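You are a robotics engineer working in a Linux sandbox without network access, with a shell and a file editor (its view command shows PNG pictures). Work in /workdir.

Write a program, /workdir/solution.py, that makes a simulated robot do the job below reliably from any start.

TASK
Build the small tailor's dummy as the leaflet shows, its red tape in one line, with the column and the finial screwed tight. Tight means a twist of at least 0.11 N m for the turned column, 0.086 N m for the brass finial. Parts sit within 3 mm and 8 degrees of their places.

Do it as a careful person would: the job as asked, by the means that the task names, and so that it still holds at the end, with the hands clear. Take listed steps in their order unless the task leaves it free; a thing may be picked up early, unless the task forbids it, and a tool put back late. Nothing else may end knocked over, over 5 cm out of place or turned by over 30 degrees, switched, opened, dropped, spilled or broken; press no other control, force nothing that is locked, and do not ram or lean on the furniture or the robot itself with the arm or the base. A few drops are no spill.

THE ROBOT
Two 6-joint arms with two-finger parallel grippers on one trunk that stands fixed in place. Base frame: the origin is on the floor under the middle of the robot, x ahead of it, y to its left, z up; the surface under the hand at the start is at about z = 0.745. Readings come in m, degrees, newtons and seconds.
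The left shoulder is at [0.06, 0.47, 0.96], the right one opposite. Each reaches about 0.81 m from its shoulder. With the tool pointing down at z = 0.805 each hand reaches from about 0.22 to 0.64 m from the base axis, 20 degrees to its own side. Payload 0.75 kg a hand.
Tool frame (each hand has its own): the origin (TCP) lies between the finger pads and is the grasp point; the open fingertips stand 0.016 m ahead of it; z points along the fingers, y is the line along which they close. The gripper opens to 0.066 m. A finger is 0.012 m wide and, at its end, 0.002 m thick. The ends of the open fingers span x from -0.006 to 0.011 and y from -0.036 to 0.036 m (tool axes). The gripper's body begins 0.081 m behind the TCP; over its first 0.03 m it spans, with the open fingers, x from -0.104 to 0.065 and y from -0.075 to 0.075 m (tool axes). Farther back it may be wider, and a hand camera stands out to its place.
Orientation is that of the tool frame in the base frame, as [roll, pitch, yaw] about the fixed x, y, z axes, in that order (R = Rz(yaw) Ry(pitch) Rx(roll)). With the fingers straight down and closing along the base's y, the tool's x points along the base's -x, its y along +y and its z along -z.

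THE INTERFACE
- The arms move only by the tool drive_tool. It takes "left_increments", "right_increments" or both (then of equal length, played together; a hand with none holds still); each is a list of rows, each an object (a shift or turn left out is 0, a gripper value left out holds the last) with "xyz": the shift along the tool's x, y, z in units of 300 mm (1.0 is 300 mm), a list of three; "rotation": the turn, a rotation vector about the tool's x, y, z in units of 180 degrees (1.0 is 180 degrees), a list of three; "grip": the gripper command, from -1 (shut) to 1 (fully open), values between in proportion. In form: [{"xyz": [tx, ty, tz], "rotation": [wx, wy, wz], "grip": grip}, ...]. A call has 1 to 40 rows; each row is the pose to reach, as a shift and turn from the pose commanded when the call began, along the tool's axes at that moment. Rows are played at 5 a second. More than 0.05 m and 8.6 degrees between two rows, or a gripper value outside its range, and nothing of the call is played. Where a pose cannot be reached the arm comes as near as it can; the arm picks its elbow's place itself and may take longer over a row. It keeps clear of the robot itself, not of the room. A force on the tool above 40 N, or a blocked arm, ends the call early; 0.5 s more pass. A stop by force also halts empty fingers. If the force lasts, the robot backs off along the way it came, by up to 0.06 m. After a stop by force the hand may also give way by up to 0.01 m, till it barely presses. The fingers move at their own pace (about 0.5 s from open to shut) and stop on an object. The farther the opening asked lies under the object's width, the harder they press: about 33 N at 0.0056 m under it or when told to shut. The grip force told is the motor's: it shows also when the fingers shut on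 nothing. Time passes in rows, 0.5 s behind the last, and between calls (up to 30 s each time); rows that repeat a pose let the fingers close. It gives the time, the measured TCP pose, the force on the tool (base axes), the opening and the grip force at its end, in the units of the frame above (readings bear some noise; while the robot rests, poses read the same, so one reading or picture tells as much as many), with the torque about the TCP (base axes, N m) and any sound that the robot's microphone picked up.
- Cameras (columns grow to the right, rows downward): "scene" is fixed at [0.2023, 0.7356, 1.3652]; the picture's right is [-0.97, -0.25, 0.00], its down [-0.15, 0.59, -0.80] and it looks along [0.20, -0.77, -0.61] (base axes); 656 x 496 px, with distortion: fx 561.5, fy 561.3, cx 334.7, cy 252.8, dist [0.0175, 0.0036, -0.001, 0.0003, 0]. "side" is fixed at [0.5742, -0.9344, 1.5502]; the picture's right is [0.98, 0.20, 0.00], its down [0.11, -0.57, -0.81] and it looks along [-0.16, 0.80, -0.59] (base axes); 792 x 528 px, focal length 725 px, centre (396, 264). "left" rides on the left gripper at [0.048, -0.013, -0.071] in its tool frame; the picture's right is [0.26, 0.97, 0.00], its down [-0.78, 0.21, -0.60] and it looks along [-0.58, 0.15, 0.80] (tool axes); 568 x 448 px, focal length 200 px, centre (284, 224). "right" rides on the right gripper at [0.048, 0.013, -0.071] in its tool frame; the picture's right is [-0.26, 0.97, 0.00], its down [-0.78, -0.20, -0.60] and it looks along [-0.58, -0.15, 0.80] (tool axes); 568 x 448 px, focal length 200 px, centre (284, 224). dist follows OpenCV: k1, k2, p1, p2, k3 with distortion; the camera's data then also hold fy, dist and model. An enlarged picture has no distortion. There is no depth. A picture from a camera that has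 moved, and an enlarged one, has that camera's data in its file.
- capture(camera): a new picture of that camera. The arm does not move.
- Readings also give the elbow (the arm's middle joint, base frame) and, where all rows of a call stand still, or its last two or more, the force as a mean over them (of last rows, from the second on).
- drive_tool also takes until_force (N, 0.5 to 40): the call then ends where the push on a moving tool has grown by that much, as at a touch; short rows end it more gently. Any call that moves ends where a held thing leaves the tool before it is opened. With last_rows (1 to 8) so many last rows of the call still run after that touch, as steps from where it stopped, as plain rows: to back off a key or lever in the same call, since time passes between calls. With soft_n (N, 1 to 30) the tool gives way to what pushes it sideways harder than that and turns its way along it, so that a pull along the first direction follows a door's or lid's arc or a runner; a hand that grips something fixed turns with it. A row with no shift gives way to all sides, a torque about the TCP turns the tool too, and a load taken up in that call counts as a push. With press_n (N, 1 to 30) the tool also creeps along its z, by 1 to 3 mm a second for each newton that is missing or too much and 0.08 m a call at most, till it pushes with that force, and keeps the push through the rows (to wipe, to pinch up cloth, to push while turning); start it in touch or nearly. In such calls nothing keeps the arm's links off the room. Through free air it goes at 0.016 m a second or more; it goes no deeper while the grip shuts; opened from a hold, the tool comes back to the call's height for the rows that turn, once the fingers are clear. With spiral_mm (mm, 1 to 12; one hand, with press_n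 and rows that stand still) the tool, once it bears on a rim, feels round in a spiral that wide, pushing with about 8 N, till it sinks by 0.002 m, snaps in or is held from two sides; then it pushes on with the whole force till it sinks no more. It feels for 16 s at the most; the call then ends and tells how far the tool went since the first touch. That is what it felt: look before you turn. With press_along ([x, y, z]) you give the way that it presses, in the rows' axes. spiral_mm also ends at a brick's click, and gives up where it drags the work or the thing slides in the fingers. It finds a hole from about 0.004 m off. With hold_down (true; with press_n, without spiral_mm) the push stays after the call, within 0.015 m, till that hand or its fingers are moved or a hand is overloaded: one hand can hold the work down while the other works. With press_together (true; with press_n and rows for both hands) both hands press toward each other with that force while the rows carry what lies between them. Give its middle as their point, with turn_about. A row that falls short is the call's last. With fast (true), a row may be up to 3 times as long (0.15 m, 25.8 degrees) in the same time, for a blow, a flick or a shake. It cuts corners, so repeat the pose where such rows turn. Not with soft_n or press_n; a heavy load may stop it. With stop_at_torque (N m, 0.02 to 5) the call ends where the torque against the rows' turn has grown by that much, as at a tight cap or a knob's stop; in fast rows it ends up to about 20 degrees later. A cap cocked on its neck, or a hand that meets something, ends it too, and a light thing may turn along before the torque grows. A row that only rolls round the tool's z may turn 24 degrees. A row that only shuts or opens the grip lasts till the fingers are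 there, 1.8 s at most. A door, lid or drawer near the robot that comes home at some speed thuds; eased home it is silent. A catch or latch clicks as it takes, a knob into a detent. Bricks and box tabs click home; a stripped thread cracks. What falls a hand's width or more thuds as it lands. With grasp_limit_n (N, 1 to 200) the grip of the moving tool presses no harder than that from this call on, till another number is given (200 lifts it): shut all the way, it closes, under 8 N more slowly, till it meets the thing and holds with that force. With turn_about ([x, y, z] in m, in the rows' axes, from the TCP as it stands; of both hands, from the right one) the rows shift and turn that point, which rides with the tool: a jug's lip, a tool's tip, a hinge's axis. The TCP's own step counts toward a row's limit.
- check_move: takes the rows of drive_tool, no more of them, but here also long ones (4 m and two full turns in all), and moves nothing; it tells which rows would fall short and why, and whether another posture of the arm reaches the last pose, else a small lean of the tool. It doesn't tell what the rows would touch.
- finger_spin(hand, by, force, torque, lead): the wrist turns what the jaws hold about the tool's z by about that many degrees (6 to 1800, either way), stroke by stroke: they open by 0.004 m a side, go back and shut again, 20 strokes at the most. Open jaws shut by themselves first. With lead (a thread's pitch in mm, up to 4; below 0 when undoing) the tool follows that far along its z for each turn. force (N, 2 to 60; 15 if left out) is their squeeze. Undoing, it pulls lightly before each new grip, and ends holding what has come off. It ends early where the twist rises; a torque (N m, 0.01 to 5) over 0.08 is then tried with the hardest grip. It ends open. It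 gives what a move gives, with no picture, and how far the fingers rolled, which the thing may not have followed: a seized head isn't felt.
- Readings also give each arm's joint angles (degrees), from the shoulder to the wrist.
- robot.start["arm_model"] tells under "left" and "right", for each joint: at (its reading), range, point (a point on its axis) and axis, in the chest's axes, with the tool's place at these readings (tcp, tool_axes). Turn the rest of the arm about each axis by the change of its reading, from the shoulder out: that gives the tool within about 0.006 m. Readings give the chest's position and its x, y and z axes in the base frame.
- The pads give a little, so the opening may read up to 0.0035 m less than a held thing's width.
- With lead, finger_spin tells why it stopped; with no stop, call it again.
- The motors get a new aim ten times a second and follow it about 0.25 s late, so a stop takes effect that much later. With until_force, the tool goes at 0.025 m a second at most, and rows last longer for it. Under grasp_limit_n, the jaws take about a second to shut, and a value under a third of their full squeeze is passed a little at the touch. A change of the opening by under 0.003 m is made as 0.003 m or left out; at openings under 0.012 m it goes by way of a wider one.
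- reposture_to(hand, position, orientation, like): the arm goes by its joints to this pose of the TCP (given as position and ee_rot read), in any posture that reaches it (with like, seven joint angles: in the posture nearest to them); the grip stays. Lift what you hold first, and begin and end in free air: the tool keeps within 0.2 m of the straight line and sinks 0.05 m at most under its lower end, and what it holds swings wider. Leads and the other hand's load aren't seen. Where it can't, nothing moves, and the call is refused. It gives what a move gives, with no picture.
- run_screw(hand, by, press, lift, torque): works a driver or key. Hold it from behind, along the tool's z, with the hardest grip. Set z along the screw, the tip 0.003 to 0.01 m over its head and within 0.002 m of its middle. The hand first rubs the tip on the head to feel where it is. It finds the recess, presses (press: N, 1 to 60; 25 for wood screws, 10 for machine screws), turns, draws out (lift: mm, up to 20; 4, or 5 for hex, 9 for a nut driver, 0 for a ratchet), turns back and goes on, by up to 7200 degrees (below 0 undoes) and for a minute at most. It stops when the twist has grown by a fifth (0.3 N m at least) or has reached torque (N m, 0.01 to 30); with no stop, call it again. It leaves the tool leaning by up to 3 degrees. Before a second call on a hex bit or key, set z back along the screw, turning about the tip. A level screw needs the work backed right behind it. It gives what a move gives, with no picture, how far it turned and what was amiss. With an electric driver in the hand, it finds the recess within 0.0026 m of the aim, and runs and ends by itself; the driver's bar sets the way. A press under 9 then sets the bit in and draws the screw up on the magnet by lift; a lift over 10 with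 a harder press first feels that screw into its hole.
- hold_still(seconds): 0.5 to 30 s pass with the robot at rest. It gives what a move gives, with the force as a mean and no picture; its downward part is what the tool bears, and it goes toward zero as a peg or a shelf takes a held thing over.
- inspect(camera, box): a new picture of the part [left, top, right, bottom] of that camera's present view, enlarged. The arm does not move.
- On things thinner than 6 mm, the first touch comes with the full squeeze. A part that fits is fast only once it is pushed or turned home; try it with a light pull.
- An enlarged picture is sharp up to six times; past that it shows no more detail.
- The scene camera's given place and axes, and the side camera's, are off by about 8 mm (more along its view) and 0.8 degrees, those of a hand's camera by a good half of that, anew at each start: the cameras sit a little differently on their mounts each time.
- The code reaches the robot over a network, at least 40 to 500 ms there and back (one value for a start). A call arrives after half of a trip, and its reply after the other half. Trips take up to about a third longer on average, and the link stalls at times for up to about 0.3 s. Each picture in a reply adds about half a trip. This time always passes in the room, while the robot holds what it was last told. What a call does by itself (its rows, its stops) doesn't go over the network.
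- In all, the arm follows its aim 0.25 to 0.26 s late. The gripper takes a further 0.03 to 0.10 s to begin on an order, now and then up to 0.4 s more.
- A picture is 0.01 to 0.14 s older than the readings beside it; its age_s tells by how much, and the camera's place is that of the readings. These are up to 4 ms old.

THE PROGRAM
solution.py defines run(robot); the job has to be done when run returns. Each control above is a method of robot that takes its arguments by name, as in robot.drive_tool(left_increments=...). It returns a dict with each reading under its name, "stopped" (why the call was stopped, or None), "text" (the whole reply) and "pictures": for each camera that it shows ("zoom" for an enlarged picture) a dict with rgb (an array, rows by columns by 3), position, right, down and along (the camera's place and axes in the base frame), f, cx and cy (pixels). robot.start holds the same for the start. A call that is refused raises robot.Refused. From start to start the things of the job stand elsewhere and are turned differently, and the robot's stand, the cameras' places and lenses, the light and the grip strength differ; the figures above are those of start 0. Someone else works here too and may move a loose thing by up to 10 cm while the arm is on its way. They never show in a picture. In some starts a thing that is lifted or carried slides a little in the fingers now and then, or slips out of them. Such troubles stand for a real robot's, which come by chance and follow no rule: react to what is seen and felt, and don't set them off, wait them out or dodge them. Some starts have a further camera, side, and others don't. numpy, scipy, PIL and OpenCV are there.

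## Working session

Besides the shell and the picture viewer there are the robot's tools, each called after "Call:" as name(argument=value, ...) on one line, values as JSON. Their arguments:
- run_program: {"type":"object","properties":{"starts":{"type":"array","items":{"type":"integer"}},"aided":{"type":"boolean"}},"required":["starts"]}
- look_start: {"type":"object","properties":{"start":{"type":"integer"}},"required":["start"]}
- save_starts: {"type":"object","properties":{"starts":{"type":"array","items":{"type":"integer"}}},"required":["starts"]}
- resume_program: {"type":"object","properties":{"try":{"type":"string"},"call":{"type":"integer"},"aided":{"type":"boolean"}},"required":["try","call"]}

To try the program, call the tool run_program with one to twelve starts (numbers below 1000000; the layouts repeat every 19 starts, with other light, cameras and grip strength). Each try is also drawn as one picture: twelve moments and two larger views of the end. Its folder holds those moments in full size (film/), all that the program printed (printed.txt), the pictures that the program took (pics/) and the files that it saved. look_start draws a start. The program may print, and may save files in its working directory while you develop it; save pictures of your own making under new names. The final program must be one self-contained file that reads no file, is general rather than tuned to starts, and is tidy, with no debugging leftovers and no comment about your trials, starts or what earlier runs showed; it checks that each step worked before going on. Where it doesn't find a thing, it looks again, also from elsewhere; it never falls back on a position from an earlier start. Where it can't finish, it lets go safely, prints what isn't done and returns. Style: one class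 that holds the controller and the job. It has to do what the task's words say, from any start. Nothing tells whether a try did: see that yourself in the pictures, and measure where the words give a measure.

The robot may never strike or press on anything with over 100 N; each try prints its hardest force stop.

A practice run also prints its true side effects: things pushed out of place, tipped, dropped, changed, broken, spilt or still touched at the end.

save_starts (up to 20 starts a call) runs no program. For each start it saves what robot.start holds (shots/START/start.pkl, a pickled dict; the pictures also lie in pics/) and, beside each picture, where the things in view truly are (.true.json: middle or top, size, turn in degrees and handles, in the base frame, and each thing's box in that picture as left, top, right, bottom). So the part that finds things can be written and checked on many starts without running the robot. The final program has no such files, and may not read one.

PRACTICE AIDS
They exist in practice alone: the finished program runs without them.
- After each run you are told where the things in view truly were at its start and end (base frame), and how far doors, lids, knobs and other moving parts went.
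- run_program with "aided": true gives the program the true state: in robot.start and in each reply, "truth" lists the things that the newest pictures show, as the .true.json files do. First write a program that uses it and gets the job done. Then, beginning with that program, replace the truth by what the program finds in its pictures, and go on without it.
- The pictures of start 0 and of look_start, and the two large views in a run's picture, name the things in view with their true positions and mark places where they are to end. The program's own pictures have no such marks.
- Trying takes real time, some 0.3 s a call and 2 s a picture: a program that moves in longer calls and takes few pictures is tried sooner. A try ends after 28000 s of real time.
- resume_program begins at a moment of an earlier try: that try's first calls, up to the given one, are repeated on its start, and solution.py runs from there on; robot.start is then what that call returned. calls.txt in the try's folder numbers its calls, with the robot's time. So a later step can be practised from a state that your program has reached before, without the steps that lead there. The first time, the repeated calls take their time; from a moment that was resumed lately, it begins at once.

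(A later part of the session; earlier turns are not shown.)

```bash
cd /workdir && sed -n 1640,2170p solution.py
```

```text
                        if self.is_easy(grasp.hand, place, grasp, around) and place_test(place):
                            return grasp, place
        return None

    def plan_nudge(self, name):
        """A hand, its pose behind a part, and a way to push that toward open ground; or None."""
        centre = apply(self.pose(name), middle(name))
        offsets = apply(self.pose(name), self.cloud[name]) - centre
        around, others = self.surroundings(BUILDER), self.surroundings(BUILDER, ignore=[name])
        goal = [*self.free_spots(name, 0.05), *self.free_spots(name, 0), (0.4, 0.2, 0)][0]
        ways = sorted(circle(16), key=lambda along: along @ unit(centre - goal) + self.whim())
        for along in ways[:10]:
            ahead = centre + offsets + along * np.array([0.02, 0.04, NUDGE])[:, None, None]
            if others.tree.query(ahead)[0].min() < 3 * MM or ahead[..., 0].min() < DECK_EDGE[0]:
                continue
            for behind, tilt, yaw, hand in itertools.product((0.015, 0.035), TILTS, range(8), SIDE):
                tip = centre + along * ((offsets @ along).min() - behind)
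                axes = rot_z(heading(along) + yaw * math.pi / 4) @ rot_y(tilt * DEG) @ DOWN
                tool = frame(axes, [*tip[:2], TABLE_Z + 0.006]) @ shift(z=-TIP)
                way = along * (behind + NUDGE)
                if self.ease(hand, tool, NUDGE_GAP, around) is not None and self.can_sweep(
                        hand, tool, way, NUDGE_GAP, others):
                    return hand, tool, way
        return None

    def can_sweep(self, hand, tool, way, gap, around):
        """Whether a hand can carry a pose along a level way."""
        tools = [shift(*way * part) @ tool for part in np.linspace(0, 1, 5)]
        return (np.ptp([self.joints_for(hand, tool) for tool in tools], axis=0).max() < 1.2
                and all(self.ease(hand, tool, gap, around) is not None for tool in tools))

    @staticmethod
    def suits(site, margin):
        """Whether the builder reaches over a dummy at this site, and the helper up to it."""
        return (site[0] > 0.25 + margin and math.dist(site, SHOULDER[BUILDER][:2]) < 0.47 - margin
                and math.dist(site, SHOULDER[HELPER][:2]) < 0.765 - margin)

    def choose_site(self):
        here = self.pose('foot')[:2, 3]
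        if self.suits(here, 0):
            return here
        sites = np.mgrid[0.2:0.5:0.01, 0:0.3:0.01].reshape(2, -1).T
        return min((site for site in sites if self.suits(site, 0.02)),
                   key=lambda site: math.dist(site, here) + 0.15 * len(self.in_the_lane(site)))

    def plan_slide(self):
        """A grasp of the foot's stud and how far it can slide the foot toward its site; or None."""
        pose, around = self.pose('foot'), self.surroundings(BUILDER, ignore=['foot'])
        along = np.append(unit(self.site - pose[:2, 3]), 0)

        def rating(grasp):
            """The jaws should close along the way, and the arm's soft first joint bear little."""
            lever = np.cross(pose[:3, 3] - SHOULDER[grasp.hand], along)[2]
            return grasp.rating + 0.6 * abs(along @ (pose @ grasp.tool)[:3, 1]) - 2.5 * abs(lever)

        choice = sorted(self.good_grasps('foot', around), key=rating, reverse=True)
        for share, grasp in itertools.product((1, 0.6, 0.3), choice):
            way = np.append(self.site - pose[:2, 3], 0) * share
            if self.can_sweep(grasp.hand, pose @ grasp.tool, way, grasp.opening, around):
                return grasp, way
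        return None

    # ---- handling parts

    def tool_for(self, name, pose):
        """The tool pose that gives a held part this pose."""
        return pose @ inverse(self.pose(name)) @ self.pose(self.parent[name])

    def confirm(self, name, cameras):
        """Measures a resting part and gives the cameras that saw it; else it counts as lost.

        Less outline will do where glare or shade has already made the part seem gone.
        """
        overlooked = math.dist(self.last_seen.get(name, (0, 0)), self.pose(name)[:2, 3]) < 0.01
        share = SHARE - 0.12 * min(self.setbacks, 2) * overlooked
        for slack in (1, 5):
            self.loosen(name, on_table(self.pose(name), slack, slack))
            witnesses = self.look(name, cameras, share)
            if witnesses:
                return witnesses
        self.forget(name)
        raise Trouble(f'the {name} is not where it was')

    def reconsider(self, name, hand):
        """Checks from close by whether a part rests in another way than it seemed from afar."""
        seeming = self.pose(name)
        self.forget(name)
        self.search([hand])
        if name in self.parts():
            raise Trouble(f'the {name} does not lie as it seemed')
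        self.attach(name, None, seeming, on_table(seeming, 3, 3))

    def check_hold(self, hand, name, cameras):
        """Measures a held part, which may have slid in the fingers; tells if it was seen."""
        if self.gap(hand) < 2 * MM:
            raise Trouble(f'the {name} has slipped out of the fingers')
        witnesses = []
        for slack, enough in ((1, 2), (3, 1), (6, 1), (12, 1)):
            self.loosen(name, spread(slack, 2 * slack))
            witnesses += self.look(name, cameras)
            if len(witnesses) >= enough:
                return True
        return False

    def take_hold(self, name, grasp):
        hand = grasp.hand
        self.park(OTHER[hand])
        self.grip(hand, grasp.opening)
        self.go(hand, self.pose(name) @ grasp.tool @ shift(z=-BACK_OFF))
        if hand not in self.confirm(name, [hand, *self.fixed_cameras]) and name == 'finial':
            self.reconsider(name, hand)
        self.move(hand, self.pose(name) @ grasp.tool @ shift(z=-0.02))
        self.confirm(name, [hand, *self.fixed_cameras])
        self.settle(hand, self.pose(name) @ grasp.tool, MM)
        self.grip(hand, 0)
        if not -5 * MM < self.gap(hand) - grasp.width < 3 * MM:
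            raise Trouble(f'the fingers did not close on the {name} as they should')
        self.hand_over(name, hand, spread(0.7, 1.5))
        self.taken_from = None

    def pick(self, name, grasp):
        self.take_hold(name, grasp)
        self.taken_from = self.pose(name)
        self.move(grasp.hand, shift(z=LIFT) @ self.pose(grasp.hand), 0.04)
        self.check_hold(grasp.hand, name, [grasp.hand, *self.fixed_cameras])

    def let_go(self, hand):
        """Opens the fingers and draws them back."""
        self.grip(hand, self.gap(hand) + 2 * FINGER_ROOM)
        self.move(hand, self.pose(hand) @ shift(z=-BACK_OFF))

    def put(self, hand, name, place):
        self.go(hand, self.tool_for(name, shift(z=LIFT) @ place))
        self.check_hold(hand, name, [hand, *self.fixed_cameras])
        self.move(hand, self.tool_for(name, shift(z=0.006) @ place))
        self.creep(hand, self.tool_for(name, shift(z=-0.001) @ place))
        slack = 1.5 if lean(place) < 3 * DEG else 5
        if lean(place) < 45 * DEG:
            place = frame(rot_z(heading(place[:, 0])), [*place[:2, 3], TABLE_Z])
        self.attach(name, None, place, on_table(place, slack, slack))
        self.let_go(hand)
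        self.confirm(name, [hand, *self.fixed_cameras])

    def relay(self, name):
        """Moves a part to a better place on the table; tells if there was a way."""
        plan = self.plan_relay(name)
        if plan is not None:
            grasp, place = plan
            self.pick(name, grasp)
            self.put(grasp.hand, name, place)
        return plan is not None

    def nudge(self, name):
        """Pushes a part that cannot be grasped toward open ground; tells if there was a way."""
        plan = self.plan_nudge(name)
        if plan is not None:
            hand, tool, way = plan
            self.park(OTHER[hand])
            self.grip(hand, NUDGE_GAP)
            self.go(hand, tool @ shift(z=-BACK_OFF))
            self.confirm(name, [hand, *self.fixed_cameras])
            self.move(hand, tool)
            self.settle(hand, tool, 1.5 * MM)
            self.attach(name, None, shift(*NUDGE * unit(way)) @ self.pose(name), spread(0, 0))
            self.forget(name)
            self.creep(hand, shift(*way) @ tool, speed=0.025)
            self.move(hand, self.pose(hand) @ shift(z=-BACK_OFF))
            self.park(hand)
        return plan is not None

    def neighbours(self, name):
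        """The light, loose parts that are too close to a part for a finger to pass easily."""
        tree = cKDTree(apply(self.pose(name), self.cloud[name]))
        room = {other: tree.query(apply(self.pose(other), self.cloud[other]))[0].min()
                for other in self.loose_parts() if other not in (name, 'foot')}
        return [other for other in sorted(room, key=room.get) if room[other] < 0.035]

    def rearrange(self, names):
        """Moves one of some parts, or else one that hems it in; tells if there was a way."""
        names = dict.fromkeys(itertools.chain(names, *map(self.neighbours, names)))
        return any(way(name) for way in (self.relay, self.nudge) for name in names)

    def prepare(self, name):
        """Gets a part to where it can be fitted from; gives the plan for that, or None."""
        for _ in range(8):
            self.hunt(name)
            self.look_for_tape(name)
            plan = self.plan_fit(name)
            if plan is not None or not self.rearrange([name]):
                return plan
            self.keep_track()
        return None

    def place_foot(self):
        """Slides the foot, which is too heavy to lift, to where both arms can work on the dummy."""
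        for count in range(12):
            self.hunt('foot')
            self.built, self.site = ['foot'], self.site if count else self.choose_site()
            self.hunt('column')
            if self.suits(self.pose('foot')[:2, 3], 0) or self.is_on_dummy('column'):
                return
            self.built = []
            obstacles = self.in_the_lane(self.site)
            if obstacles:
                if not self.rearrange(obstacles):
                    break
            else:
                plan = self.plan_slide()
                if plan is None:
                    break
                self.slide_foot(*plan)
            self.keep_track()
        raise Trouble('the foot cannot be brought within reach of both arms')

    def slide_foot(self, grasp, way):
        """Drags the foot by its stud, as far as the arm manages, and sees where it has got to."""
        hand = grasp.hand
        self.take_hold('foot', grasp)
        pull = way + 0.008 * unit(way) + [0, 0, MM]
        with contextlib.suppress(Trouble):
            self.creep(hand, shift(*pull) @ self.pose(hand), speed=0.025)
        self.creep(hand, self.pose(hand))
        pose = frame(position=[*self.pose('foot')[:2, 3], TABLE_Z])
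        self.attach('foot', None, pose, on_table(pose, 6, 1))
        self.let_go(hand)
        self.confirm('foot', [hand, *self.fixed_cameras])

    # ---- building

    def headroom(self, name):
        """How far above its seat a part clears the dummy's top."""
        top = max(self.pose(part)[2, 3] + SHAPES[part].height for part in self.built)
        return top - self.seat(name)[2, 3]

    def misfit(self, name):
        """How far a part is beside and above its seat, how it leans and how its tape is turned."""
        pose = inverse(self.seat(name)) @ self.pose(name)
        turn = abs(heading(pose[:, 0])) if SHAPES[name].taped and name != 'hip' else 0
        return SimpleNamespace(offset=pose[:2, 3], aside=math.hypot(*pose[:2, 3]),
                               above=pose[2, 3], lean=lean(pose), turn=turn)

    def is_on_dummy(self, name):
        return name in self.parts() and self.misfit(name).aside < 4 * MM

    def is_seated(self, name):
        misfit = self.misfit(name)
        return (max(misfit.aside, misfit.above) < 2.8 * MM
                and max(misfit.lean, misfit.turn) < 6 * DEG)

    def mount(self, name, above, deviations):
        """Lets a part's frame ride on the dummy's axis, at a height above its seat."""
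        base, height = SEATS[name]
        yaw = heading((inverse(self.pose(base)) @ self.pose(name))[:, 0])
        self.attach(name, base, frame(rot_z(yaw), (0, 0, height * MM + above)), deviations)

    def look_at_top(self, name, cameras):
        """Measures what a part is to sit on, which may have been moved; tells if it was seen."""
        def top_is_seen():
            parts = sorted({SEATS[name][0], self.built[-1]})
            return any([self.look(part, cameras) for part in parts])

        self.loosen('foot', on_table(self.pose('foot'), 0.7, 0))
        if 'hip' in self.built:
            self.loosen('hip', spread(0.1, (0.3, 0.3, 2)))
        if top_is_seen():
            return True
        for slack in (4, 30):
            self.loosen('foot', on_table(self.pose('foot'), slack, 0))
            if self.look('foot', cameras):
                break
        return top_is_seen()

    def insert(self, hand, name, turn):
        """Lowers a held part onto its seat, or starts it on its thread."""
        cameras = [hand, OTHER[hand], *self.fixed_cameras]
        top, place, clear = self.built[-1], self.seat(name)[:3, 3], self.headroom(name)

        def over_seat(height, offset=(0, 0), yaw=0):
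            pose = self.seat(name) @ frame(rot_z(yaw), (*offset, height)) @ turn
            return self.tool_for(name, pose)

        def press(height, enough):
            """Heads for a height; a part that catches above another is centred and stirred."""
            self.creep(hand, over_seat(height))
            aim, angles = np.zeros(2), np.linspace(0, 4 * math.pi, 17)
            spiral = ([np.cos(angles), np.sin(angles)] * np.sin(angles / 4) ** 0.5).T
            yaws = 1.5 * DEG * np.sin(angles / 2)
            for radius in (0.8 * MM, 1.2 * MM, 1.8 * MM):
                misfit = self.misfit(name)
                if misfit.above < enough:
                    return True
                aim = np.clip(aim - 0.8 * misfit.offset, -3 * MM, 3 * MM)
                self.creep(hand, *[over_seat(height, aim + radius * step, yaw)
                                   for step, yaw in zip(spiral, yaws)], speed=0.005)
            return self.misfit(name).above < enough

        def start(thread):
            """Presses a part onto its thread and turns it about that, as far as the wrist goes."""
            height = thread.lead_in - 0.003
            press(height, thread.lead_in + 0.0012)
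            self.check_hold(hand, name, cameras)
            misfit = self.misfit(name)
            if misfit.above > thread.missed or misfit.aside > 3.5 * MM:
                return False
            self.taken_from = None
            angles = np.linspace(0, self.joints[hand][5] + STROKE, 30)
            self.creep(hand, *[over_seat(height - thread.pitch * angle / (2 * math.pi), yaw=-angle)
                               for angle in angles], speed=0.11)
            return True

        self.go(hand, over_seat(clear + 0.02))
        self.watch(OTHER[hand], [place, apply(self.pose(name), middle(name))])
        for _ in range(4):
            if not self.look_at_top(name, cameras):
                self.forget(top)
            if top in self.missing() or math.dist(place, self.seat(name)[:3, 3]) > 0.015:
                raise Trouble(f'the {top} is not where it was')
            seen = self.check_hold(hand, name, cameras)
            self.move(hand, over_seat(clear + 0.008), 0.03)
            if not (self.check_hold(hand, name, cameras) or seen):
                raise Trouble(f'the {name} cannot be made out in the fingers')
            self.move(hand, over_seat(clear + 0.005), 0.03)
            self.settle(hand, over_seat(clear + 0.002), 0.6 * MM)
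            if name in THREADS:
                if start(THREADS[name]):
                    return
            elif press(clear - 0.005, clear - 0.0025) and press(-0.003, 0.002):
                return
            rise = clear + 0.008 - self.misfit(name).above
            self.creep(hand, shift(z=rise) @ self.pose(hand), speed=0.03)
        raise Trouble(f'the {name} does not go on')

    def roll(self, hand, angle, sink):
        """Turns the tool clockwise about its own axis and lets it sink meanwhile."""
        count = math.ceil(abs(angle) / (8 * DEG))
        steps = [frame(rot_z(angle * part), (0, 0, sink * part))
                 for part in np.linspace(0, 1, count + 1)[1:]]
        stopped = self.play(hand, [self.command[hand] @ step for step in steps])
        if stopped:
            raise Trouble(f'the {hand} wrist was stopped: {stopped}')

    def twist(self, hand, readings):
        """The torque against a clockwise turn of the tool, as a mean of fresh readings."""
        torques = [self.reply[hand + '_ft_torque']]
        for _ in range(readings - 1):
            torques.append(self.call('hold_still', seconds=0.5)[hand + '_ft_torque'])
        return -np.mean(torques, 0) @ self.offset[hand][:3, 2]

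    def regrip(self, name):
        """Winds the open hand back and takes the screwed part again."""
        for _ in range(2):
            tools = [self.pose(name) @ grasp.tool for grasp in grasps(name, self.pose(name), [0])]
            tool = min(tools, key=lambda tool: abs(self.joints_for(BUILDER, tool)[5] - STROKE))
            if abs(self.joints_for(BUILDER, tool)[5] - self.joints[BUILDER][5]) > 1:
                self.move_joints(BUILDER, [self.joints_for(BUILDER, tool)], 0.11)
                self.loosen(name, spread(0.7, 0.2))
                self.look(name, [BUILDER, *self.fixed_cameras])
        self.settle(BUILDER, tool, 0.6 * MM)
        self.grip(BUILDER, 0)
        if abs(self.gap(BUILDER) - HOLDS[name][2] * MM) > 3 * MM:
            self.forget(name)
            raise Trouble(f'the {name} has come off its thread')

    def steady(self):
        """Takes hold of the shoulder block, as the body would else turn with the finial."""
        def tool(short):
            pose = self.pose('shoulder')
            way = pose[:3, 0] * np.sign(pose[:3, 0] @ (pose[:3, 3] - SHOULDER[HELPER]))
            axes = rot_z(heading(way)) @ rot_y(-math.pi / 2) @ DOWN
            return frame(axes, apply(pose, [0, 0, 0.018])) @ shift(z=-0.005 - short)

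        self.grip(HELPER, FULL_GAP)
        self.go(HELPER, tool(0.1))
        self.loosen('hip', spread(0.1, (0.3, 0.3, 3)))
        for short in (0.06, 0):
            for name in ('shoulder', 'chest'):
                self.look(name, [HELPER, *self.fixed_cameras])
            self.move(HELPER, tool(short), 0.04)
        self.settle(HELPER, tool(0))
        self.grip(HELPER, 0, force=15)
        if not 0.034 < self.gap(HELPER) < 0.056:
            raise Trouble('the helping hand has no hold of the body')
        self.creep(HELPER, shift(z=-0.002) @ self.pose(HELPER))
        self.loosen('hip', spread(0.2, (0.7, 0.7, 2)))

    def stroke(self, name, idle):
        """Turns a part as far as the wrist goes; tells if the twist got well over tight."""
        thread, start, step = THREADS[name], self.joints[BUILDER][5], 16 * DEG
        height, rises = np.clip(self.misfit(name).above, 0, thread.lead_in), [0] * 3
        while self.joints[BUILDER][5] > -STROKE:
            self.roll(BUILDER, step, thread.pitch * step / (2 * math.pi))
            idle.append(self.twist(BUILDER, 1))
            rise = idle[-1] - np.median(idle)
            if rise > 0.04:
                rise = self.twist(BUILDER, 4) - np.median(idle)
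            rises.append(rise)
            if rise > 1.5 * thread.tight + 0.015 or np.mean(rises[-4:]) > 1.3 * thread.tight:
                return True
            step = (4 if rise > 0.04 else 16) * DEG
        sunk = thread.pitch * (start - self.joints[BUILDER][5]) / (2 * math.pi)
        self.mount(name, max(height - sunk, 0), spread((0.2, 0.2, 0.5), 0.3))
        return False

    def screw(self, name):
        """Screws a part tight that has been started on its thread."""
        idle = [0.05, 0.05]
        height = np.clip(self.misfit(name).above, 0, THREADS[name].lead_in)
        self.mount(name, height, spread(0.5, 0.5))
        for count in range(14):
            self.grip(BUILDER, HOLDS[name][2] * MM + 0.016)
            if name == 'finial' and count == 0:
                self.steady()
            self.regrip(name)
            if self.stroke(name, idle):
                break
        else:
            raise Trouble(f'the {name} does not get tight')
        if name == 'finial':
            self.roll(BUILDER, -NECK_PLAY, 0)

    def verify(self, name):
        """Measures a part that was fitted; tells if it sits right."""
        cameras = [*SIDE, *self.fixed_cameras]
        self.look_at_top(name, cameras)
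        for slack in (1, 4, 8):
            self.loosen(name, spread(slack, 1.5 * slack))
            if self.look(name, cameras):
                return self.is_seated(name)
        self.forget(name)
        raise Trouble(f'the {name} did not stay on')

    def add(self, name):
        """Fits the next part, or goes on from where an earlier attempt has left it."""
        self.hunt(name)
        begun = self.is_on_dummy(name)
        if name in THREADS or not begun or not self.verify(name):
            plan = self.plan_fit(name) if begun else self.prepare(name)
            if plan is None:
                raise Trouble(f'no hand can fit the {name} from where it is')
            grasp, turn = plan
            if name in THREADS and begun:
                self.take_hold(name, grasp)
            else:
                self.pick(name, grasp)
                self.insert(grasp.hand, name, turn)
            if name in THREADS:
                self.screw(name)
            self.mount(name, 0, spread(1, 1))
            self.let_go(grasp.hand)
            if name == 'finial':
                self.grip(HELPER, FULL_GAP)
                self.move(HELPER, self.pose(HELPER) @ shift(z=-0.1))
            if not self.verify(name):
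                raise Trouble(f'the {name} does not sit right')
        self.mount(name, 0, spread((0.35, 0.35, 0.2), (0.2, 0.2, 1)))
        self.built.append(name)

    def build(self):
        if not self.surveyed:
            self.survey()
        self.keep_track()
        if not self.built or len(self.built) == 1 and not self.is_on_dummy('column'):
            self.place_foot()
            for name in ORDER[1:]:
                if not self.is_on_dummy(name):
                    self.prepare(name)
        for name in ORDER[len(self.built):]:
            self.keep_track()
            self.add(name)

    def put_back(self, hand):
        """Returns a part that a hand still carries to where it came from."""
        for name in [name for name in self.parts() if self.parent[name] == hand]:
            if self.gap(hand) < 2 * MM:
                self.forget(name)
            elif self.taken_from is None:
                self.hand_over(name, None, spread(2, 2))
            else:
                self.creep(hand, shift(z=LIFT) @ self.pose(hand), speed=0.03)
                self.put(hand, name, self.taken_from)

    def withdraw(self, hand):
        """Opens a hand that is near something and draws it back."""
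        for name in [name for name in self.parts() if self.parent[name] == hand]:
            self.forget(name)
        for _ in range(2):
            room = self.clearance(hand, self.joints[hand], self.gap(hand), self.surroundings(hand),
                                  other_arm=False)
            if room < 0.012 or self.pose(hand)[2, 3] < TABLE_Z + 0.07:
                self.let_go(hand)

    def clear_hands(self):
        """Empties both hands and takes them out of the way, as far as that can be done."""
        steps = (self.put_back, self.put_back, self.withdraw, self.park, self.park)
        for step, hand in itertools.product(steps, SIDE):
            with contextlib.suppress(Trouble):
                step(hand)

    def look_over(self):
        """Measures the finished body once more; gives the parts that are seen to sit wrong."""
        wrong = []
        for name in ORDER[ORDER.index('hip'):]:
            self.loosen(name, spread(0.5, 1))
            if self.look(name, self.fixed_cameras) and not self.is_seated(name):
                wrong.append(name)
        return wrong

    def run(self):
        record = 0
        while len(self.built) < len(ORDER) and self.setbacks < 12:
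            try:
                self.build()
            except Trouble as trouble:
                print(f'Trouble with {len(self.built)} parts fitted: {trouble}.')
                self.setbacks = 1 if len(self.built) > record else self.setbacks + 1
                record = max(record, len(self.built))
            self.clear_hands()
        left = ORDER[len(self.built):] or self.look_over()
        print('Not fitted right: ' + ', '.join(left) + '.' if left else 'The dummy is built.')


def run(robot):
    DummyBuilder(robot).run()
```

Call:
run_program(starts=[200,201,202,203,204,205,206,207,208,209,210,211])

```text
start 200: the program ran to its end; ended at 1453 s after 1202 calls; force stops 0; side effects: none; picture: runs/044_start200/film.png
truly, at the start (base frame, m): dummy foot middle [0.511, 0.056, 0.76], turned 11.0 degrees; brass collar middle [0.376, 0.251, 0.75], turned 44.0 degrees; hip block middle [0.341, -0.006, 0.772], turned 137.0 degrees; waist block middle [0.574, 0.346, 0.77], turned -78.0 degrees; chest block middle [0.517, -0.165, 0.768], turned 142.0 degrees; shoulder block middle [0.491, 0.511, 0.771], turned 143.0 degrees; neck block middle [0.476, 0.346, 0.764], turned -160.0 degrees; neck disc middle [0.378, 0.548, 0.75], turned 138.0 degrees; turned column middle [0.301, 0.157, 0.761], turned -91.0 degrees; brass finial middle [0.397, 0.166, 0.759], turned 46.0 degrees
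truly, at the end (base frame, m): dummy foot middle [0.396, 0.181, 0.76], turned 4.0 degrees; brass collar middle [0.396, 0.181, 0.827], turned 25.0 degrees; hip block middle [0.397, 0.18, 0.86], turned -123.0 degrees; waist block middle [0.397, 0.18, 0.902], turned -123.0 degrees; chest block middle [0.393, 0.183, 0.941], turned -123.0 degrees; shoulder block middle [0.394, 0.182, 0.981], turned -123.0 degrees; neck block middle [0.395, 0.181, 1.016], turned -124.0 degrees; neck disc middle [0.395, 0.182, 1.024], turned 112.0 degrees; turned column middle [0.396, 0.181, 0.808], turned 173.0 degrees; brass finial middle [0.395, 0.181, 1.044], turned -42.0 degrees; new rubber middle [0.394, -0.84, 0.765], turned -90.0 degrees; wooden rest middle [0.394, -0.84, 0.753], turned -90.0 degrees; clamp bar middle [0.49, -0.84, 0.751], turned -87.0 degrees
Trouble with 4 parts fitted: the waist is not where it was.
The dummy is built.

start 201: the program ran to its end; ended at 1363 s after 1185 calls; force stops 0; side effects: none; picture: runs/044_start201/film.png
truly, at the start (base frame, m): dummy foot middle [0.45, 0.313, 0.76], turned -11.0 degrees; brass collar middle [0.35, 0.643, 0.75], turned 94.0 degrees; hip block middle [0.387, 0.112, 0.772], turned -105.0 degrees; waist block middle [0.268, 0.522, 0.77], turned 134.0 degrees; chest block middle [0.369, -0.112, 0.768], turned -131.0 degrees; shoulder block middle [0.478, 0.511, 0.771], turned 58.0 degrees; neck block middle [0.474, 0.009, 0.764], turned -90.0 degrees; neck disc middle [0.481, 0.167, 0.75], turned -52.0 degrees; turned column middle [0.58, 0.275, 0.761], turned 71.0 degrees; brass finial middle [0.457, 0.094, 0.759], turned 2.0 degrees; leaflet middle [0.745, 0.219, 0.878], turned -90.0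 degrees
truly, at the end (base frame, m): dummy foot middle [0.332, 0.222, 0.76], turned 3.0 degrees; brass collar middle [0.332, 0.221, 0.827], turned 25.0 degrees; hip block middle [0.333, 0.221, 0.86], turned -114.0 degrees; waist block middle [0.332, 0.221, 0.902], turned -114.0 degrees; chest block middle [0.329, 0.222, 0.941], turned -114.0 degrees; shoulder block middle [0.33, 0.222, 0.981], turned -114.0 degrees; neck block middle [0.331, 0.221, 1.016], turned -115.0 degrees; neck disc middle [0.332, 0.222, 1.024], turned 18.0 degrees; turned column middle [0.332, 0.222, 0.808], turned -91.0 degrees; brass finial middle [0.331, 0.221, 1.044], turned -175.0 degrees; new rubber middle [0.394, -0.74, 0.765], turned -90.0 degrees; wooden rest middle [0.394, -0.74, 0.753], turned -90.0 degrees; clamp bar middle [0.49, -0.74, 0.751], turned -87.0 degrees
Trouble with 7 parts fitted: the neck is not where it was.
The dummy is built.

start 202: the program ran to its end; ended at 1646 s after 1332 calls; force stops 0; side effects: none; picture: runs/044_start202/film.png
truly, at the start (base frame, m): dummy foot middle [0.319, 0.247, 0.76], turned -106.0 degrees; brass collar middle [0.495, 0.303, 0.75], turned 95.0 degrees; hip block middle [0.456, -0.157, 0.772], turned -112.0 degrees; waist block middle [0.378, 0.522, 0.77], turned -73.0 degrees; chest block middle [0.331, -0.056, 0.768], turned 51.0 degrees; shoulder block middle [0.522, 0.443, 0.771], turned 24.0 degrees; neck block middle [0.353, 0.046, 0.764], turned -107.0 degrees; neck disc middle [0.473, 0.165, 0.75], turned -118.0 degrees; turned column middle [0.473, 0.071, 0.761], turned 117.0 degrees; brass finial middle [0.585, 0.214, 0.759], turned 63.0 degrees
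truly, at the end (base frame, m): dummy foot middle [0.317, 0.248, 0.76], turned -106.0 degrees; brass collar middle [0.317, 0.248, 0.827], turned 28.0 degrees; hip block middle [0.318, 0.247, 0.86], turned -112.0 degrees; waist block middle [0.317, 0.248, 0.902], turned -113.0 degrees; chest block middle [0.314, 0.249, 0.941], turned -113.0 degrees; shoulder block middle [0.314, 0.249, 0.981], turned -113.0 degrees; neck block middle [0.316, 0.248, 1.016], turned -114.0 degrees; neck disc middle [0.315, 0.248, 1.024], turned 74.0 degrees; turned column middle [0.317, 0.248, 0.808], turned -23.0 degrees; brass finial middle [0.316, 0.248, 1.044], turned 111.0 degrees; new rubber middle [0.394, -0.74, 0.765], turned -90.0 degrees; wooden rest middle [0.394, -0.74, 0.753], turned -90.0 degrees; clamp bar middle [0.49, -0.74, 0.751], turned -87.0 degrees
Trouble with 1 parts fitted: the right arm was stopped: stopped in row 9 (right hand): the held thing left the tool; the commanded pose is now the measured one.
Trouble with 2 parts fitted: the left arm was stopped: stopped in row 6 (left hand): the held thing left the tool; the commanded pose is now the measured one.
Trouble with 4 parts fitted: the left arm was stopped: stopped in row 14 (left hand): the held thing left the tool; the commanded pose is now the measured one.
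Trouble with 6 parts fitted: the shoulder is not where it was.
Trouble with 9 parts fitted: the left arm was stopped: stopped in row 12 (left hand): the held thing left the tool; the commanded pose is now the measured one.
Trouble with 9 parts fitted: the finial does not lie as it seemed.
The dummy is built.

start 203: the program ran to its end; ended at 2111 s after 1391 calls; force stops 0; side effects: none; picture: runs/044_start203/film.png
truly, at the start (base frame, m): dummy foot middle [0.319, 0.199, 0.76], turned 172.0 degrees; brass collar middle [0.548, 0.264, 0.75], turned 91.0 degrees; hip block middle [0.543, -0.155, 0.772], turned 133.0 degrees; waist block middle [0.403, 0.512, 0.77], turned 58.0 degrees; chest block middle [0.36, 0.037, 0.768], turned -175.0 degrees; shoulder block middle [0.305, 0.386, 0.771], turned -40.0 degrees; neck block middle [0.332, -0.101, 0.764], turned 39.0 degrees; neck disc middle [0.493, 0.163, 0.75], turned -159.0 degrees; turned column middle [0.556, -0.025, 0.761], turned 10.0 degrees; brass finial middle [0.517, 0.448, 0.759], turned -163.0 degrees; leaflet middle [0.703, 0.292, 0.878], turned -89.0 degrees
truly, at the end (base frame, m): dummy foot middle [0.319, 0.198, 0.76], turned 173.0 degrees; brass collar middle [0.319, 0.198, 0.827], turned 44.0 degrees; hip block middle [0.32, 0.198, 0.86], turned -116.0 degrees; waist block middle [0.32, 0.198, 0.902], turned -116.0 degrees; chest block middle [0.317, 0.2, 0.941], turned -116.0 degrees; shoulder block middle [0.317, 0.199, 0.981], turned -115.0 degrees; neck block middle [0.319, 0.198, 1.016], turned -116.0 degrees; neck disc middle [0.32, 0.198, 1.024], turned -150.0 degrees; turned column middle [0.319, 0.198, 0.808], turned -119.0 degrees; brass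 finial middle [0.319, 0.198, 1.044], turned 15.0 degrees; new rubber middle [0.344, -0.69, 0.765], turned -90.0 degrees; wooden rest middle [0.344, -0.69, 0.753], turned -90.0 degrees; clamp bar middle [0.44, -0.69, 0.751], turned -87.0 degrees; leaflet middle [0.703, 0.292, 0.878], turned -89.0 degrees
Trouble with 1 parts fitted: the left arm was stopped: out of reach.
Trouble with 4 parts fitted: the left arm was stopped: stopped in row 6 (left hand): the held thing left the tool; the commanded pose is now the measured one.
Trouble with 5 parts fitted: the left arm was stopped: stopped in row 6 (left hand): the held thing left the tool; the commanded pose is now the measured one.
Trouble with 6 parts fitted: the left arm was stopped: stopped in row 21 (left hand): the held thing left the tool; the commanded pose is now the measured one.
Trouble with 6 parts fitted: the left arm was stopped: stopped in row 7 (left hand): the held thing left the tool; the commanded pose is now the measured one.
The dummy is built.

start 204: the program ran to its end; ended at 1589 s after 1252 calls; force stops 0; side effects: none; picture: runs/044_start204/film.png
truly, at the start (base frame, m): dummy foot middle [0.476, -0.073, 0.76], turned 65.0 degrees; brass collar middle [0.548, 0.392, 0.75], turned -133.0 degrees; hip block middle [0.452, -0.307, 0.772], turned -92.0 degrees; waist block middle [0.546, 0.264, 0.77], turned 2.0 degrees; chest block middle [0.29, -0.243, 0.768], turned -4.0 degrees; shoulder block middle [0.377, 0.235, 0.771], turned -52.0 degrees; neck block middle [0.589, 0.115, 0.764], turned -51.0 degrees; neck disc middle [0.393, 0.07, 0.75], turned 158.0 degrees; turned column middle [0.285, 0.03, 0.761], turned -90.0 degrees; brass finial middle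 [0.517, 0.185, 0.759], turned 33.0 degrees; leaflet middle [0.753, 0.161, 0.878], turned -95.0 degrees
truly, at the end (base frame, m): dummy foot middle [0.263, 0.144, 0.76], turned 77.0 degrees; brass collar middle [0.263, 0.144, 0.827], turned 157.0 degrees; hip block middle [0.264, 0.144, 0.86], turned -111.0 degrees; waist block middle [0.264, 0.144, 0.902], turned -111.0 degrees; chest block middle [0.261, 0.145, 0.941], turned -111.0 degrees; shoulder block middle [0.261, 0.145, 0.981], turned -111.0 degrees; neck block middle [0.263, 0.144, 1.016], turned -112.0 degrees; neck disc middle [0.263, 0.144, 1.024], turned 112.0 degrees; turned column middle [0.263, 0.144, 0.808], turned -173.0 degrees; brass finial middle [0.263, 0.144, 1.044], turned -68.0 degrees; new rubber middle [0.394, -0.84, 0.765], turned -90.0 degrees; wooden rest middle [0.394, -0.84, 0.753], turned -90.0 degrees
Trouble with 1 parts fitted: the foot is not where it was.
The dummy is built.

start 205: the program ran to its end; ended at 1517 s after 1317 calls; force stops 0; side effects: none; picture: runs/044_start205/film.png
truly, at the start (base frame, m): dummy foot middle [0.343, 0.323, 0.76], turned -7.0 degrees; brass collar middle [0.308, 0.105, 0.75], turned -62.0 degrees; hip block middle [0.513, -0.05, 0.772], turned 152.0 degrees; waist block middle [0.298, 0.487, 0.77], turned 151.0 degrees; chest block middle [0.369, -0.015, 0.768], turned 17.0 degrees; shoulder block middle [0.425, 0.552, 0.771], turned 160.0 degrees; neck block middle [0.465, 0.335, 0.764], turned 3.0 degrees; neck disc middle [0.4, 0.201, 0.75], turned -85.0 degrees; turned column middle [0.496, 0.21, 0.761], turned -88.0 degrees; brass finial middle [0.454, 0.08, 0.759], turned -156.0 degrees;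 leaflet middle [0.642, 0.244, 0.878], turned -92.0 degrees
truly, at the end (base frame, m): dummy foot middle [0.314, 0.241, 0.76], turned -5.0 degrees; brass collar middle [0.314, 0.241, 0.827], turned -37.0 degrees; hip block middle [0.315, 0.24, 0.86], turned -112.0 degrees; waist block middle [0.315, 0.24, 0.902], turned -112.0 degrees; chest block middle [0.312, 0.241, 0.941], turned -112.0 degrees; shoulder block middle [0.313, 0.241, 0.981], turned -112.0 degrees; neck block middle [0.315, 0.24, 1.016], turned -113.0 degrees; neck disc middle [0.315, 0.24, 1.024], turned 48.0 degrees; turned column middle [0.314, 0.241, 0.808], turned -82.0 degrees; brass finial middle [0.315, 0.24, 1.044], turned 129.0 degrees; new rubber middle [0.344, -0.74, 0.765], turned -90.0 degrees; wooden rest middle [0.344, -0.74, 0.753], turned -90.0 degrees; clamp bar middle [0.44, -0.74, 0.751], turned -87.0 degrees; leaflet middle [0.642, 0.244, 0.878], turned -92.0 degrees
Trouble with 5 parts fitted: the chest is not where it was.
Trouble with 9 parts fitted: the left arm was stopped: stopped in row 5 (left hand): the held thing left the tool; the commanded pose is now the measured one.
Trouble with 9 parts fitted: the finial is not where it was.
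The dummy is built.

start 206: the program ran to its end; ended at 1331 s after 1188 calls; force stops 0; side effects: none; picture: runs/044_start206/film.png
truly, at the start (base frame, m): dummy foot middle [0.395, 0.34, 0.76], turned -28.0 degrees; brass collar middle [0.375, 0.197, 0.75], turned 13.0 degrees; hip block middle [0.286, 0.02, 0.772], turned 101.0 degrees; waist block middle [0.296, 0.546, 0.77], turned 55.0 degrees; chest block middle [0.376, -0.154, 0.768], turned -95.0 degrees; shoulder block middle [0.619, 0.462, 0.771], turned 13.0 degrees; neck block middle [0.3, 0.119, 0.764], turned -15.0 degrees; neck disc middle [0.519, 0.496, 0.75], turned 88.0 degrees; turned column middle [0.466, 0.19, 0.761], turned 50.0 degrees; brass finial middle [0.372, 0.586, 0.759], turned -141.0 degrees; leaflet middle [0.678, 0.188, 0.878], turned -92.0 degrees
truly, at the end (base frame, m): dummy foot middle [0.35, 0.234, 0.76], turned -31.0 degrees; brass collar middle [0.35, 0.233, 0.827], turned 24.0 degrees; hip block middle [0.351, 0.233, 0.86], turned -115.0 degrees; waist block middle [0.351, 0.233, 0.902], turned -115.0 degrees; chest block middle [0.348, 0.235, 0.941], turned -115.0 degrees; shoulder block middle [0.349, 0.235, 0.981], turned -115.0 degrees; neck block middle [0.35, 0.234, 1.016], turned -117.0 degrees; neck disc middle [0.351, 0.234, 1.024], turned 67.0 degrees; turned column middle [0.35, 0.234, 0.808], turned -178.0 degrees; brass finial middle [0.35, 0.234, 1.044], turned -167.0 degrees; new rubber middle [0.344, -0.74, 0.765], turned -90.0 degrees; wooden rest middle [0.344, -0.74, 0.753], turned -90.0 degrees; clamp bar middle [0.44, -0.74, 0.751], turned -87.0 degrees
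Trouble with 6 parts fitted: the left arm was stopped: stopped in row 15 (left hand): the held thing left the tool; the commanded pose is now the measured one.
Trouble with 6 parts fitted: the left arm was stopped: stopped in row 6 (left hand): the held thing left the tool; the commanded pose is now the measured one.
The dummy is built.

start 207: the program ran to its end; ended at 2045 s after 1506 calls; force stops 0; side effects: none; picture: runs/044_start207/film.png
truly, at the start (base frame, m): dummy foot middle [0.309, 0.126, 0.76], turned -157.0 degrees; brass collar middle [0.598, 0.279, 0.75], turned 38.0 degrees; hip block middle [0.526, -0.088, 0.772], turned -94.0 degrees; waist block middle [0.398, 0.269, 0.77], turned 155.0 degrees; chest block middle [0.329, -0.161, 0.768], turned 155.0 degrees; shoulder block middle [0.654, 0.374, 0.771], turned -88.0 degrees; neck block middle [0.499, -0.002, 0.764], turned 59.0 degrees; neck disc middle [0.515, 0.327, 0.75], turned 111.0 degrees; turned column middle [0.475, 0.16, 0.761], turned 77.0 degrees; brass finial middle [0.549, 0.13, 0.759], turned -102.0 degrees; bearing strap middle [0.38, 0.99, 0.75], turned -90.0 degrees; sealed ink pot middle [0.47, 1.0, 0.766], turned -90.0 degrees; bearing strap middle [0.38, 1.045, 0.75], turned -90.0 degrees; bearing block middle [0.38, 1.1, 0.76], turned -90.0 degrees; label squeegee middle [0.545, 1.043, 0.776], turned -90.0 degrees
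truly, at the end (base frame, m): dummy foot middle [0.309, 0.125, 0.76], turned -157.0 degrees; brass collar middle [0.309, 0.126, 0.827], turned 9.0 degrees; hip block middle [0.31, 0.125, 0.86], turned -116.0 degrees; waist block middle [0.309, 0.126, 0.902], turned -116.0 degrees; chest block middle [0.306, 0.127, 0.941], turned -116.0 degrees; shoulder block middle [0.307, 0.127, 0.981], turned -116.0 degrees; neck block middle [0.309, 0.126, 1.016], turned -118.0 degrees; neck disc middle [0.308, 0.126, 1.024], turned 28.0 degrees; turned column middle [0.309, 0.125, 0.808], turned -103.0 degrees; brass finial middle [0.309, 0.126, 1.044], turned 178.0 degrees; new rubber middle [0.394, -0.84, 0.765], turned -90.0 degrees; wooden rest middle [0.394, -0.84, 0.753], turned -90.0 degrees; clamp bar middle [0.49, -0.84, 0.751], turned -87.0 degrees
Trouble with 2 parts fitted: the left arm was stopped: stopped in row 4 (left hand): the held thing left the tool; the commanded pose is now the measured one.
Trouble with 2 parts fitted: the fingers did not close on the collar as they should.
Trouble with 2 parts fitted: the fingers did not close on the collar as they should.
Trouble with 2 parts fitted: the fingers did not close on the collar as they should.
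Trouble with 2 parts fitted: the fingers did not close on the collar as they should.
Trouble with 2 parts fitted: the fingers did not close on the collar as they should.
Trouble with 3 parts fitted: the right arm was stopped: stopped in row 15 (right hand): the held thing left the tool; the commanded pose is now the measured one.
Trouble with 6 parts fitted: the left arm was stopped: stopped in row 6 (left hand): the held thing left the tool; the commanded pose is now the measured one.
The dummy is built.

start 208: the program ran to its end; ended at 1516 s after 1175 calls; force stops 0; side effects: none; picture: runs/044_start208/film.png
truly, at the start (base frame, m): dummy foot middle [0.379, 0.229, 0.76], turned -10.0 degrees; brass collar middle [0.394, 0.429, 0.75], turned 172.0 degrees; hip block middle [0.501, -0.035, 0.772], turned 128.0 degrees; waist block middle [0.503, 0.364, 0.77], turned -22.0 degrees; chest block middle [0.507, 0.137, 0.768], turned -93.0 degrees; shoulder block middle [0.477, 0.508, 0.771], turned 17.0 degrees; neck block middle [0.256, 0.341, 0.764], turned -73.0 degrees; neck disc middle [0.205, 0.553, 0.75], turned 110.0 degrees; turned column middle [0.34, -0.074, 0.761], turned -101.0 degrees; brass finial middle [0.278, 0.104, 0.759], turned -126.0 degrees; leaflet middle [0.703, 0.273, 0.878], turned -95.0 degrees
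truly, at the end (base frame, m): dummy foot middle [0.367, 0.222, 0.76], turned -9.0 degrees; brass collar middle [0.367, 0.222, 0.827], turned 132.0 degrees; hip block middle [0.368, 0.222, 0.86], turned -116.0 degrees; waist block middle [0.368, 0.222, 0.902], turned -116.0 degrees; chest block middle [0.365, 0.223, 0.941], turned -116.0 degrees; shoulder block middle [0.366, 0.223, 0.981], turned -116.0 degrees; neck block middle [0.368, 0.222, 1.016], turned -117.0 degrees; neck disc middle [0.368, 0.222, 1.024], turned -42.0 degrees; turned column middle [0.367, 0.222, 0.808], turned 61.0 degrees; brass finial middle [0.368, 0.222, 1.044], turned -165.0 degrees; new rubber middle [0.344, -0.74, 0.765], turned -90.0 degrees; wooden rest middle [0.344, -0.74, 0.753], turned -90.0 degrees; clamp bar middle [0.44, -0.74, 0.751], turned -87.0 degrees; leaflet middle [0.703, 0.273, 0.878], turned -95.0 degrees
The dummy is built.

start 209: the program ran to its end; ended at 1352 s after 1141 calls; force stops 0; side effects: none; picture: runs/044_start209/film.png
truly, at the start (base frame, m): dummy foot middle [0.315, 0.116, 0.76], turned -161.0 degrees; brass collar middle [0.348, -0.06, 0.75], turned -157.0 degrees; hip block middle [0.524, 0.104, 0.772], turned 91.0 degrees; waist block middle [0.582, 0.282, 0.77], turned 42.0 degrees; chest block middle [0.441, -0.068, 0.768], turned -179.0 degrees; shoulder block middle [0.437, 0.257, 0.771], turned -163.0 degrees; neck block middle [0.587, -0.198, 0.764], turned 20.0 degrees; neck disc middle [0.331, 0.334, 0.75], turned 170.0 degrees; turned column middle [0.331, -0.236, 0.761], turned 11.0 degrees; brass finial middle [0.448, 0.018, 0.759], turned -146.0 degrees; leaflet middle [0.744, 0.104, 0.878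], turned -91.0 degrees
truly, at the end (base frame, m): dummy foot middle [0.314, 0.118, 0.76], turned -161.0 degrees; brass collar middle [0.313, 0.118, 0.827], turned -167.0 degrees; hip block middle [0.314, 0.118, 0.86], turned -117.0 degrees; waist block middle [0.314, 0.118, 0.902], turned -117.0 degrees; chest block middle [0.31, 0.12, 0.941], turned -117.0 degrees; shoulder block middle [0.311, 0.12, 0.981], turned -117.0 degrees; neck block middle [0.313, 0.119, 1.016], turned -118.0 degrees; neck disc middle [0.312, 0.119, 1.024], turned 99.0 degrees; turned column middle [0.314, 0.118, 0.808], turned 59.0 degrees; brass finial middle [0.313, 0.119, 1.044], turned 149.0 degrees; new rubber middle [0.394, -0.84, 0.765], turned -90.0 degrees; wooden rest middle [0.394, -0.84, 0.753], turned -90.0 degrees; clamp bar middle [0.49, -0.84, 0.751], turned -87.0 degrees
Trouble with 1 parts fitted: the finial is not where it was.
The dummy is built.

start 210: the program ran to its end; ended at 1403 s after 1138 calls; force stops 0; side effects: none; picture: runs/044_start210/film.png
truly, at the start (base frame, m): dummy foot middle [0.43, 0.02, 0.76], turned 121.0 degrees; brass collar middle [0.452, 0.192, 0.75], turned 172.0 degrees; hip block middle [0.584, 0.027, 0.772], turned 89.0 degrees; waist block middle [0.54, 0.286, 0.77], turned -161.0 degrees; chest block middle [0.325, -0.157, 0.768], turned 159.0 degrees; shoulder block middle [0.661, 0.39, 0.771], turned -141.0 degrees; neck block middle [0.521, 0.172, 0.764], turned -78.0 degrees; neck disc middle [0.613, 0.157, 0.75], turned 43.0 degrees; turned column middle [0.498, -0.212, 0.761], turned 148.0 degrees; brass finial middle [0.394, 0.24, 0.759], turned 114.0 degrees
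truly, at the end (base frame, m): dummy foot middle [0.358, 0.101, 0.76], turned 138.0 degrees; brass collar middle [0.358, 0.102, 0.827], turned 149.0 degrees; hip block middle [0.358, 0.101, 0.86], turned -123.0 degrees; waist block middle [0.358, 0.101, 0.902], turned -123.0 degrees; chest block middle [0.356, 0.103, 0.941], turned -124.0 degrees; shoulder block middle [0.356, 0.103, 0.981], turned -124.0 degrees; neck block middle [0.358, 0.101, 1.016], turned -126.0 degrees; neck disc middle [0.357, 0.101, 1.024], turned 3.0 degrees; turned column middle [0.358, 0.101, 0.808], turned 98.0 degrees; brass finial middle [0.358, 0.101, 1.044], turned 32.0 degrees; new rubber middle [0.444, -0.84, 0.765], turned -90.0 degrees; wooden rest middle [0.444, -0.84, 0.753], turned -90.0 degrees
The dummy is built.

start 211: the program ran to its end; ended at 1800 s after 1159 calls; force stops 0; side effects: none; picture: runs/044_start211/film.png
truly, at the start (base frame, m): dummy foot middle [0.443, 0.101, 0.76], turned -55.0 degrees; brass collar middle [0.352, 0.286, 0.75], turned 114.0 degrees; hip block middle [0.457, -0.239, 0.772], turned 105.0 degrees; waist block middle [0.364, 0.426, 0.77], turned 113.0 degrees; chest block middle [0.345, -0.117, 0.768], turned -150.0 degrees; shoulder block middle [0.558, 0.395, 0.771], turned -73.0 degrees; neck block middle [0.538, -0.114, 0.764], turned 116.0 degrees; neck disc middle [0.444, 0.25, 0.75], turned 58.0 degrees; turned column middle [0.462, -0.067, 0.761], turned -113.0 degrees; brass finial middle [0.471, 0.335, 0.759], turned 8.0 degrees; leaflet middle [0.757, 0.074, 0.878], turned -92.0 degrees
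truly, at the end (base frame, m): dummy foot middle [0.379, 0.163, 0.76], turned -61.0 degrees; brass collar middle [0.379, 0.163, 0.827], turned 94.0 degrees; hip block middle [0.379, 0.162, 0.86], turned -119.0 degrees; waist block middle [0.379, 0.163, 0.902], turned -119.0 degrees; chest block middle [0.376, 0.165, 0.941], turned -120.0 degrees; shoulder block middle [0.377, 0.164, 0.981], turned -120.0 degrees; neck block middle [0.378, 0.163, 1.016], turned -121.0 degrees; neck disc middle [0.378, 0.164, 1.024], turned -167.0 degrees; turned column middle [0.379, 0.163, 0.808], turned 61.0 degrees; brass finial middle [0.378, 0.163, 1.044], turned -83.0 degrees
The dummy is built.
```

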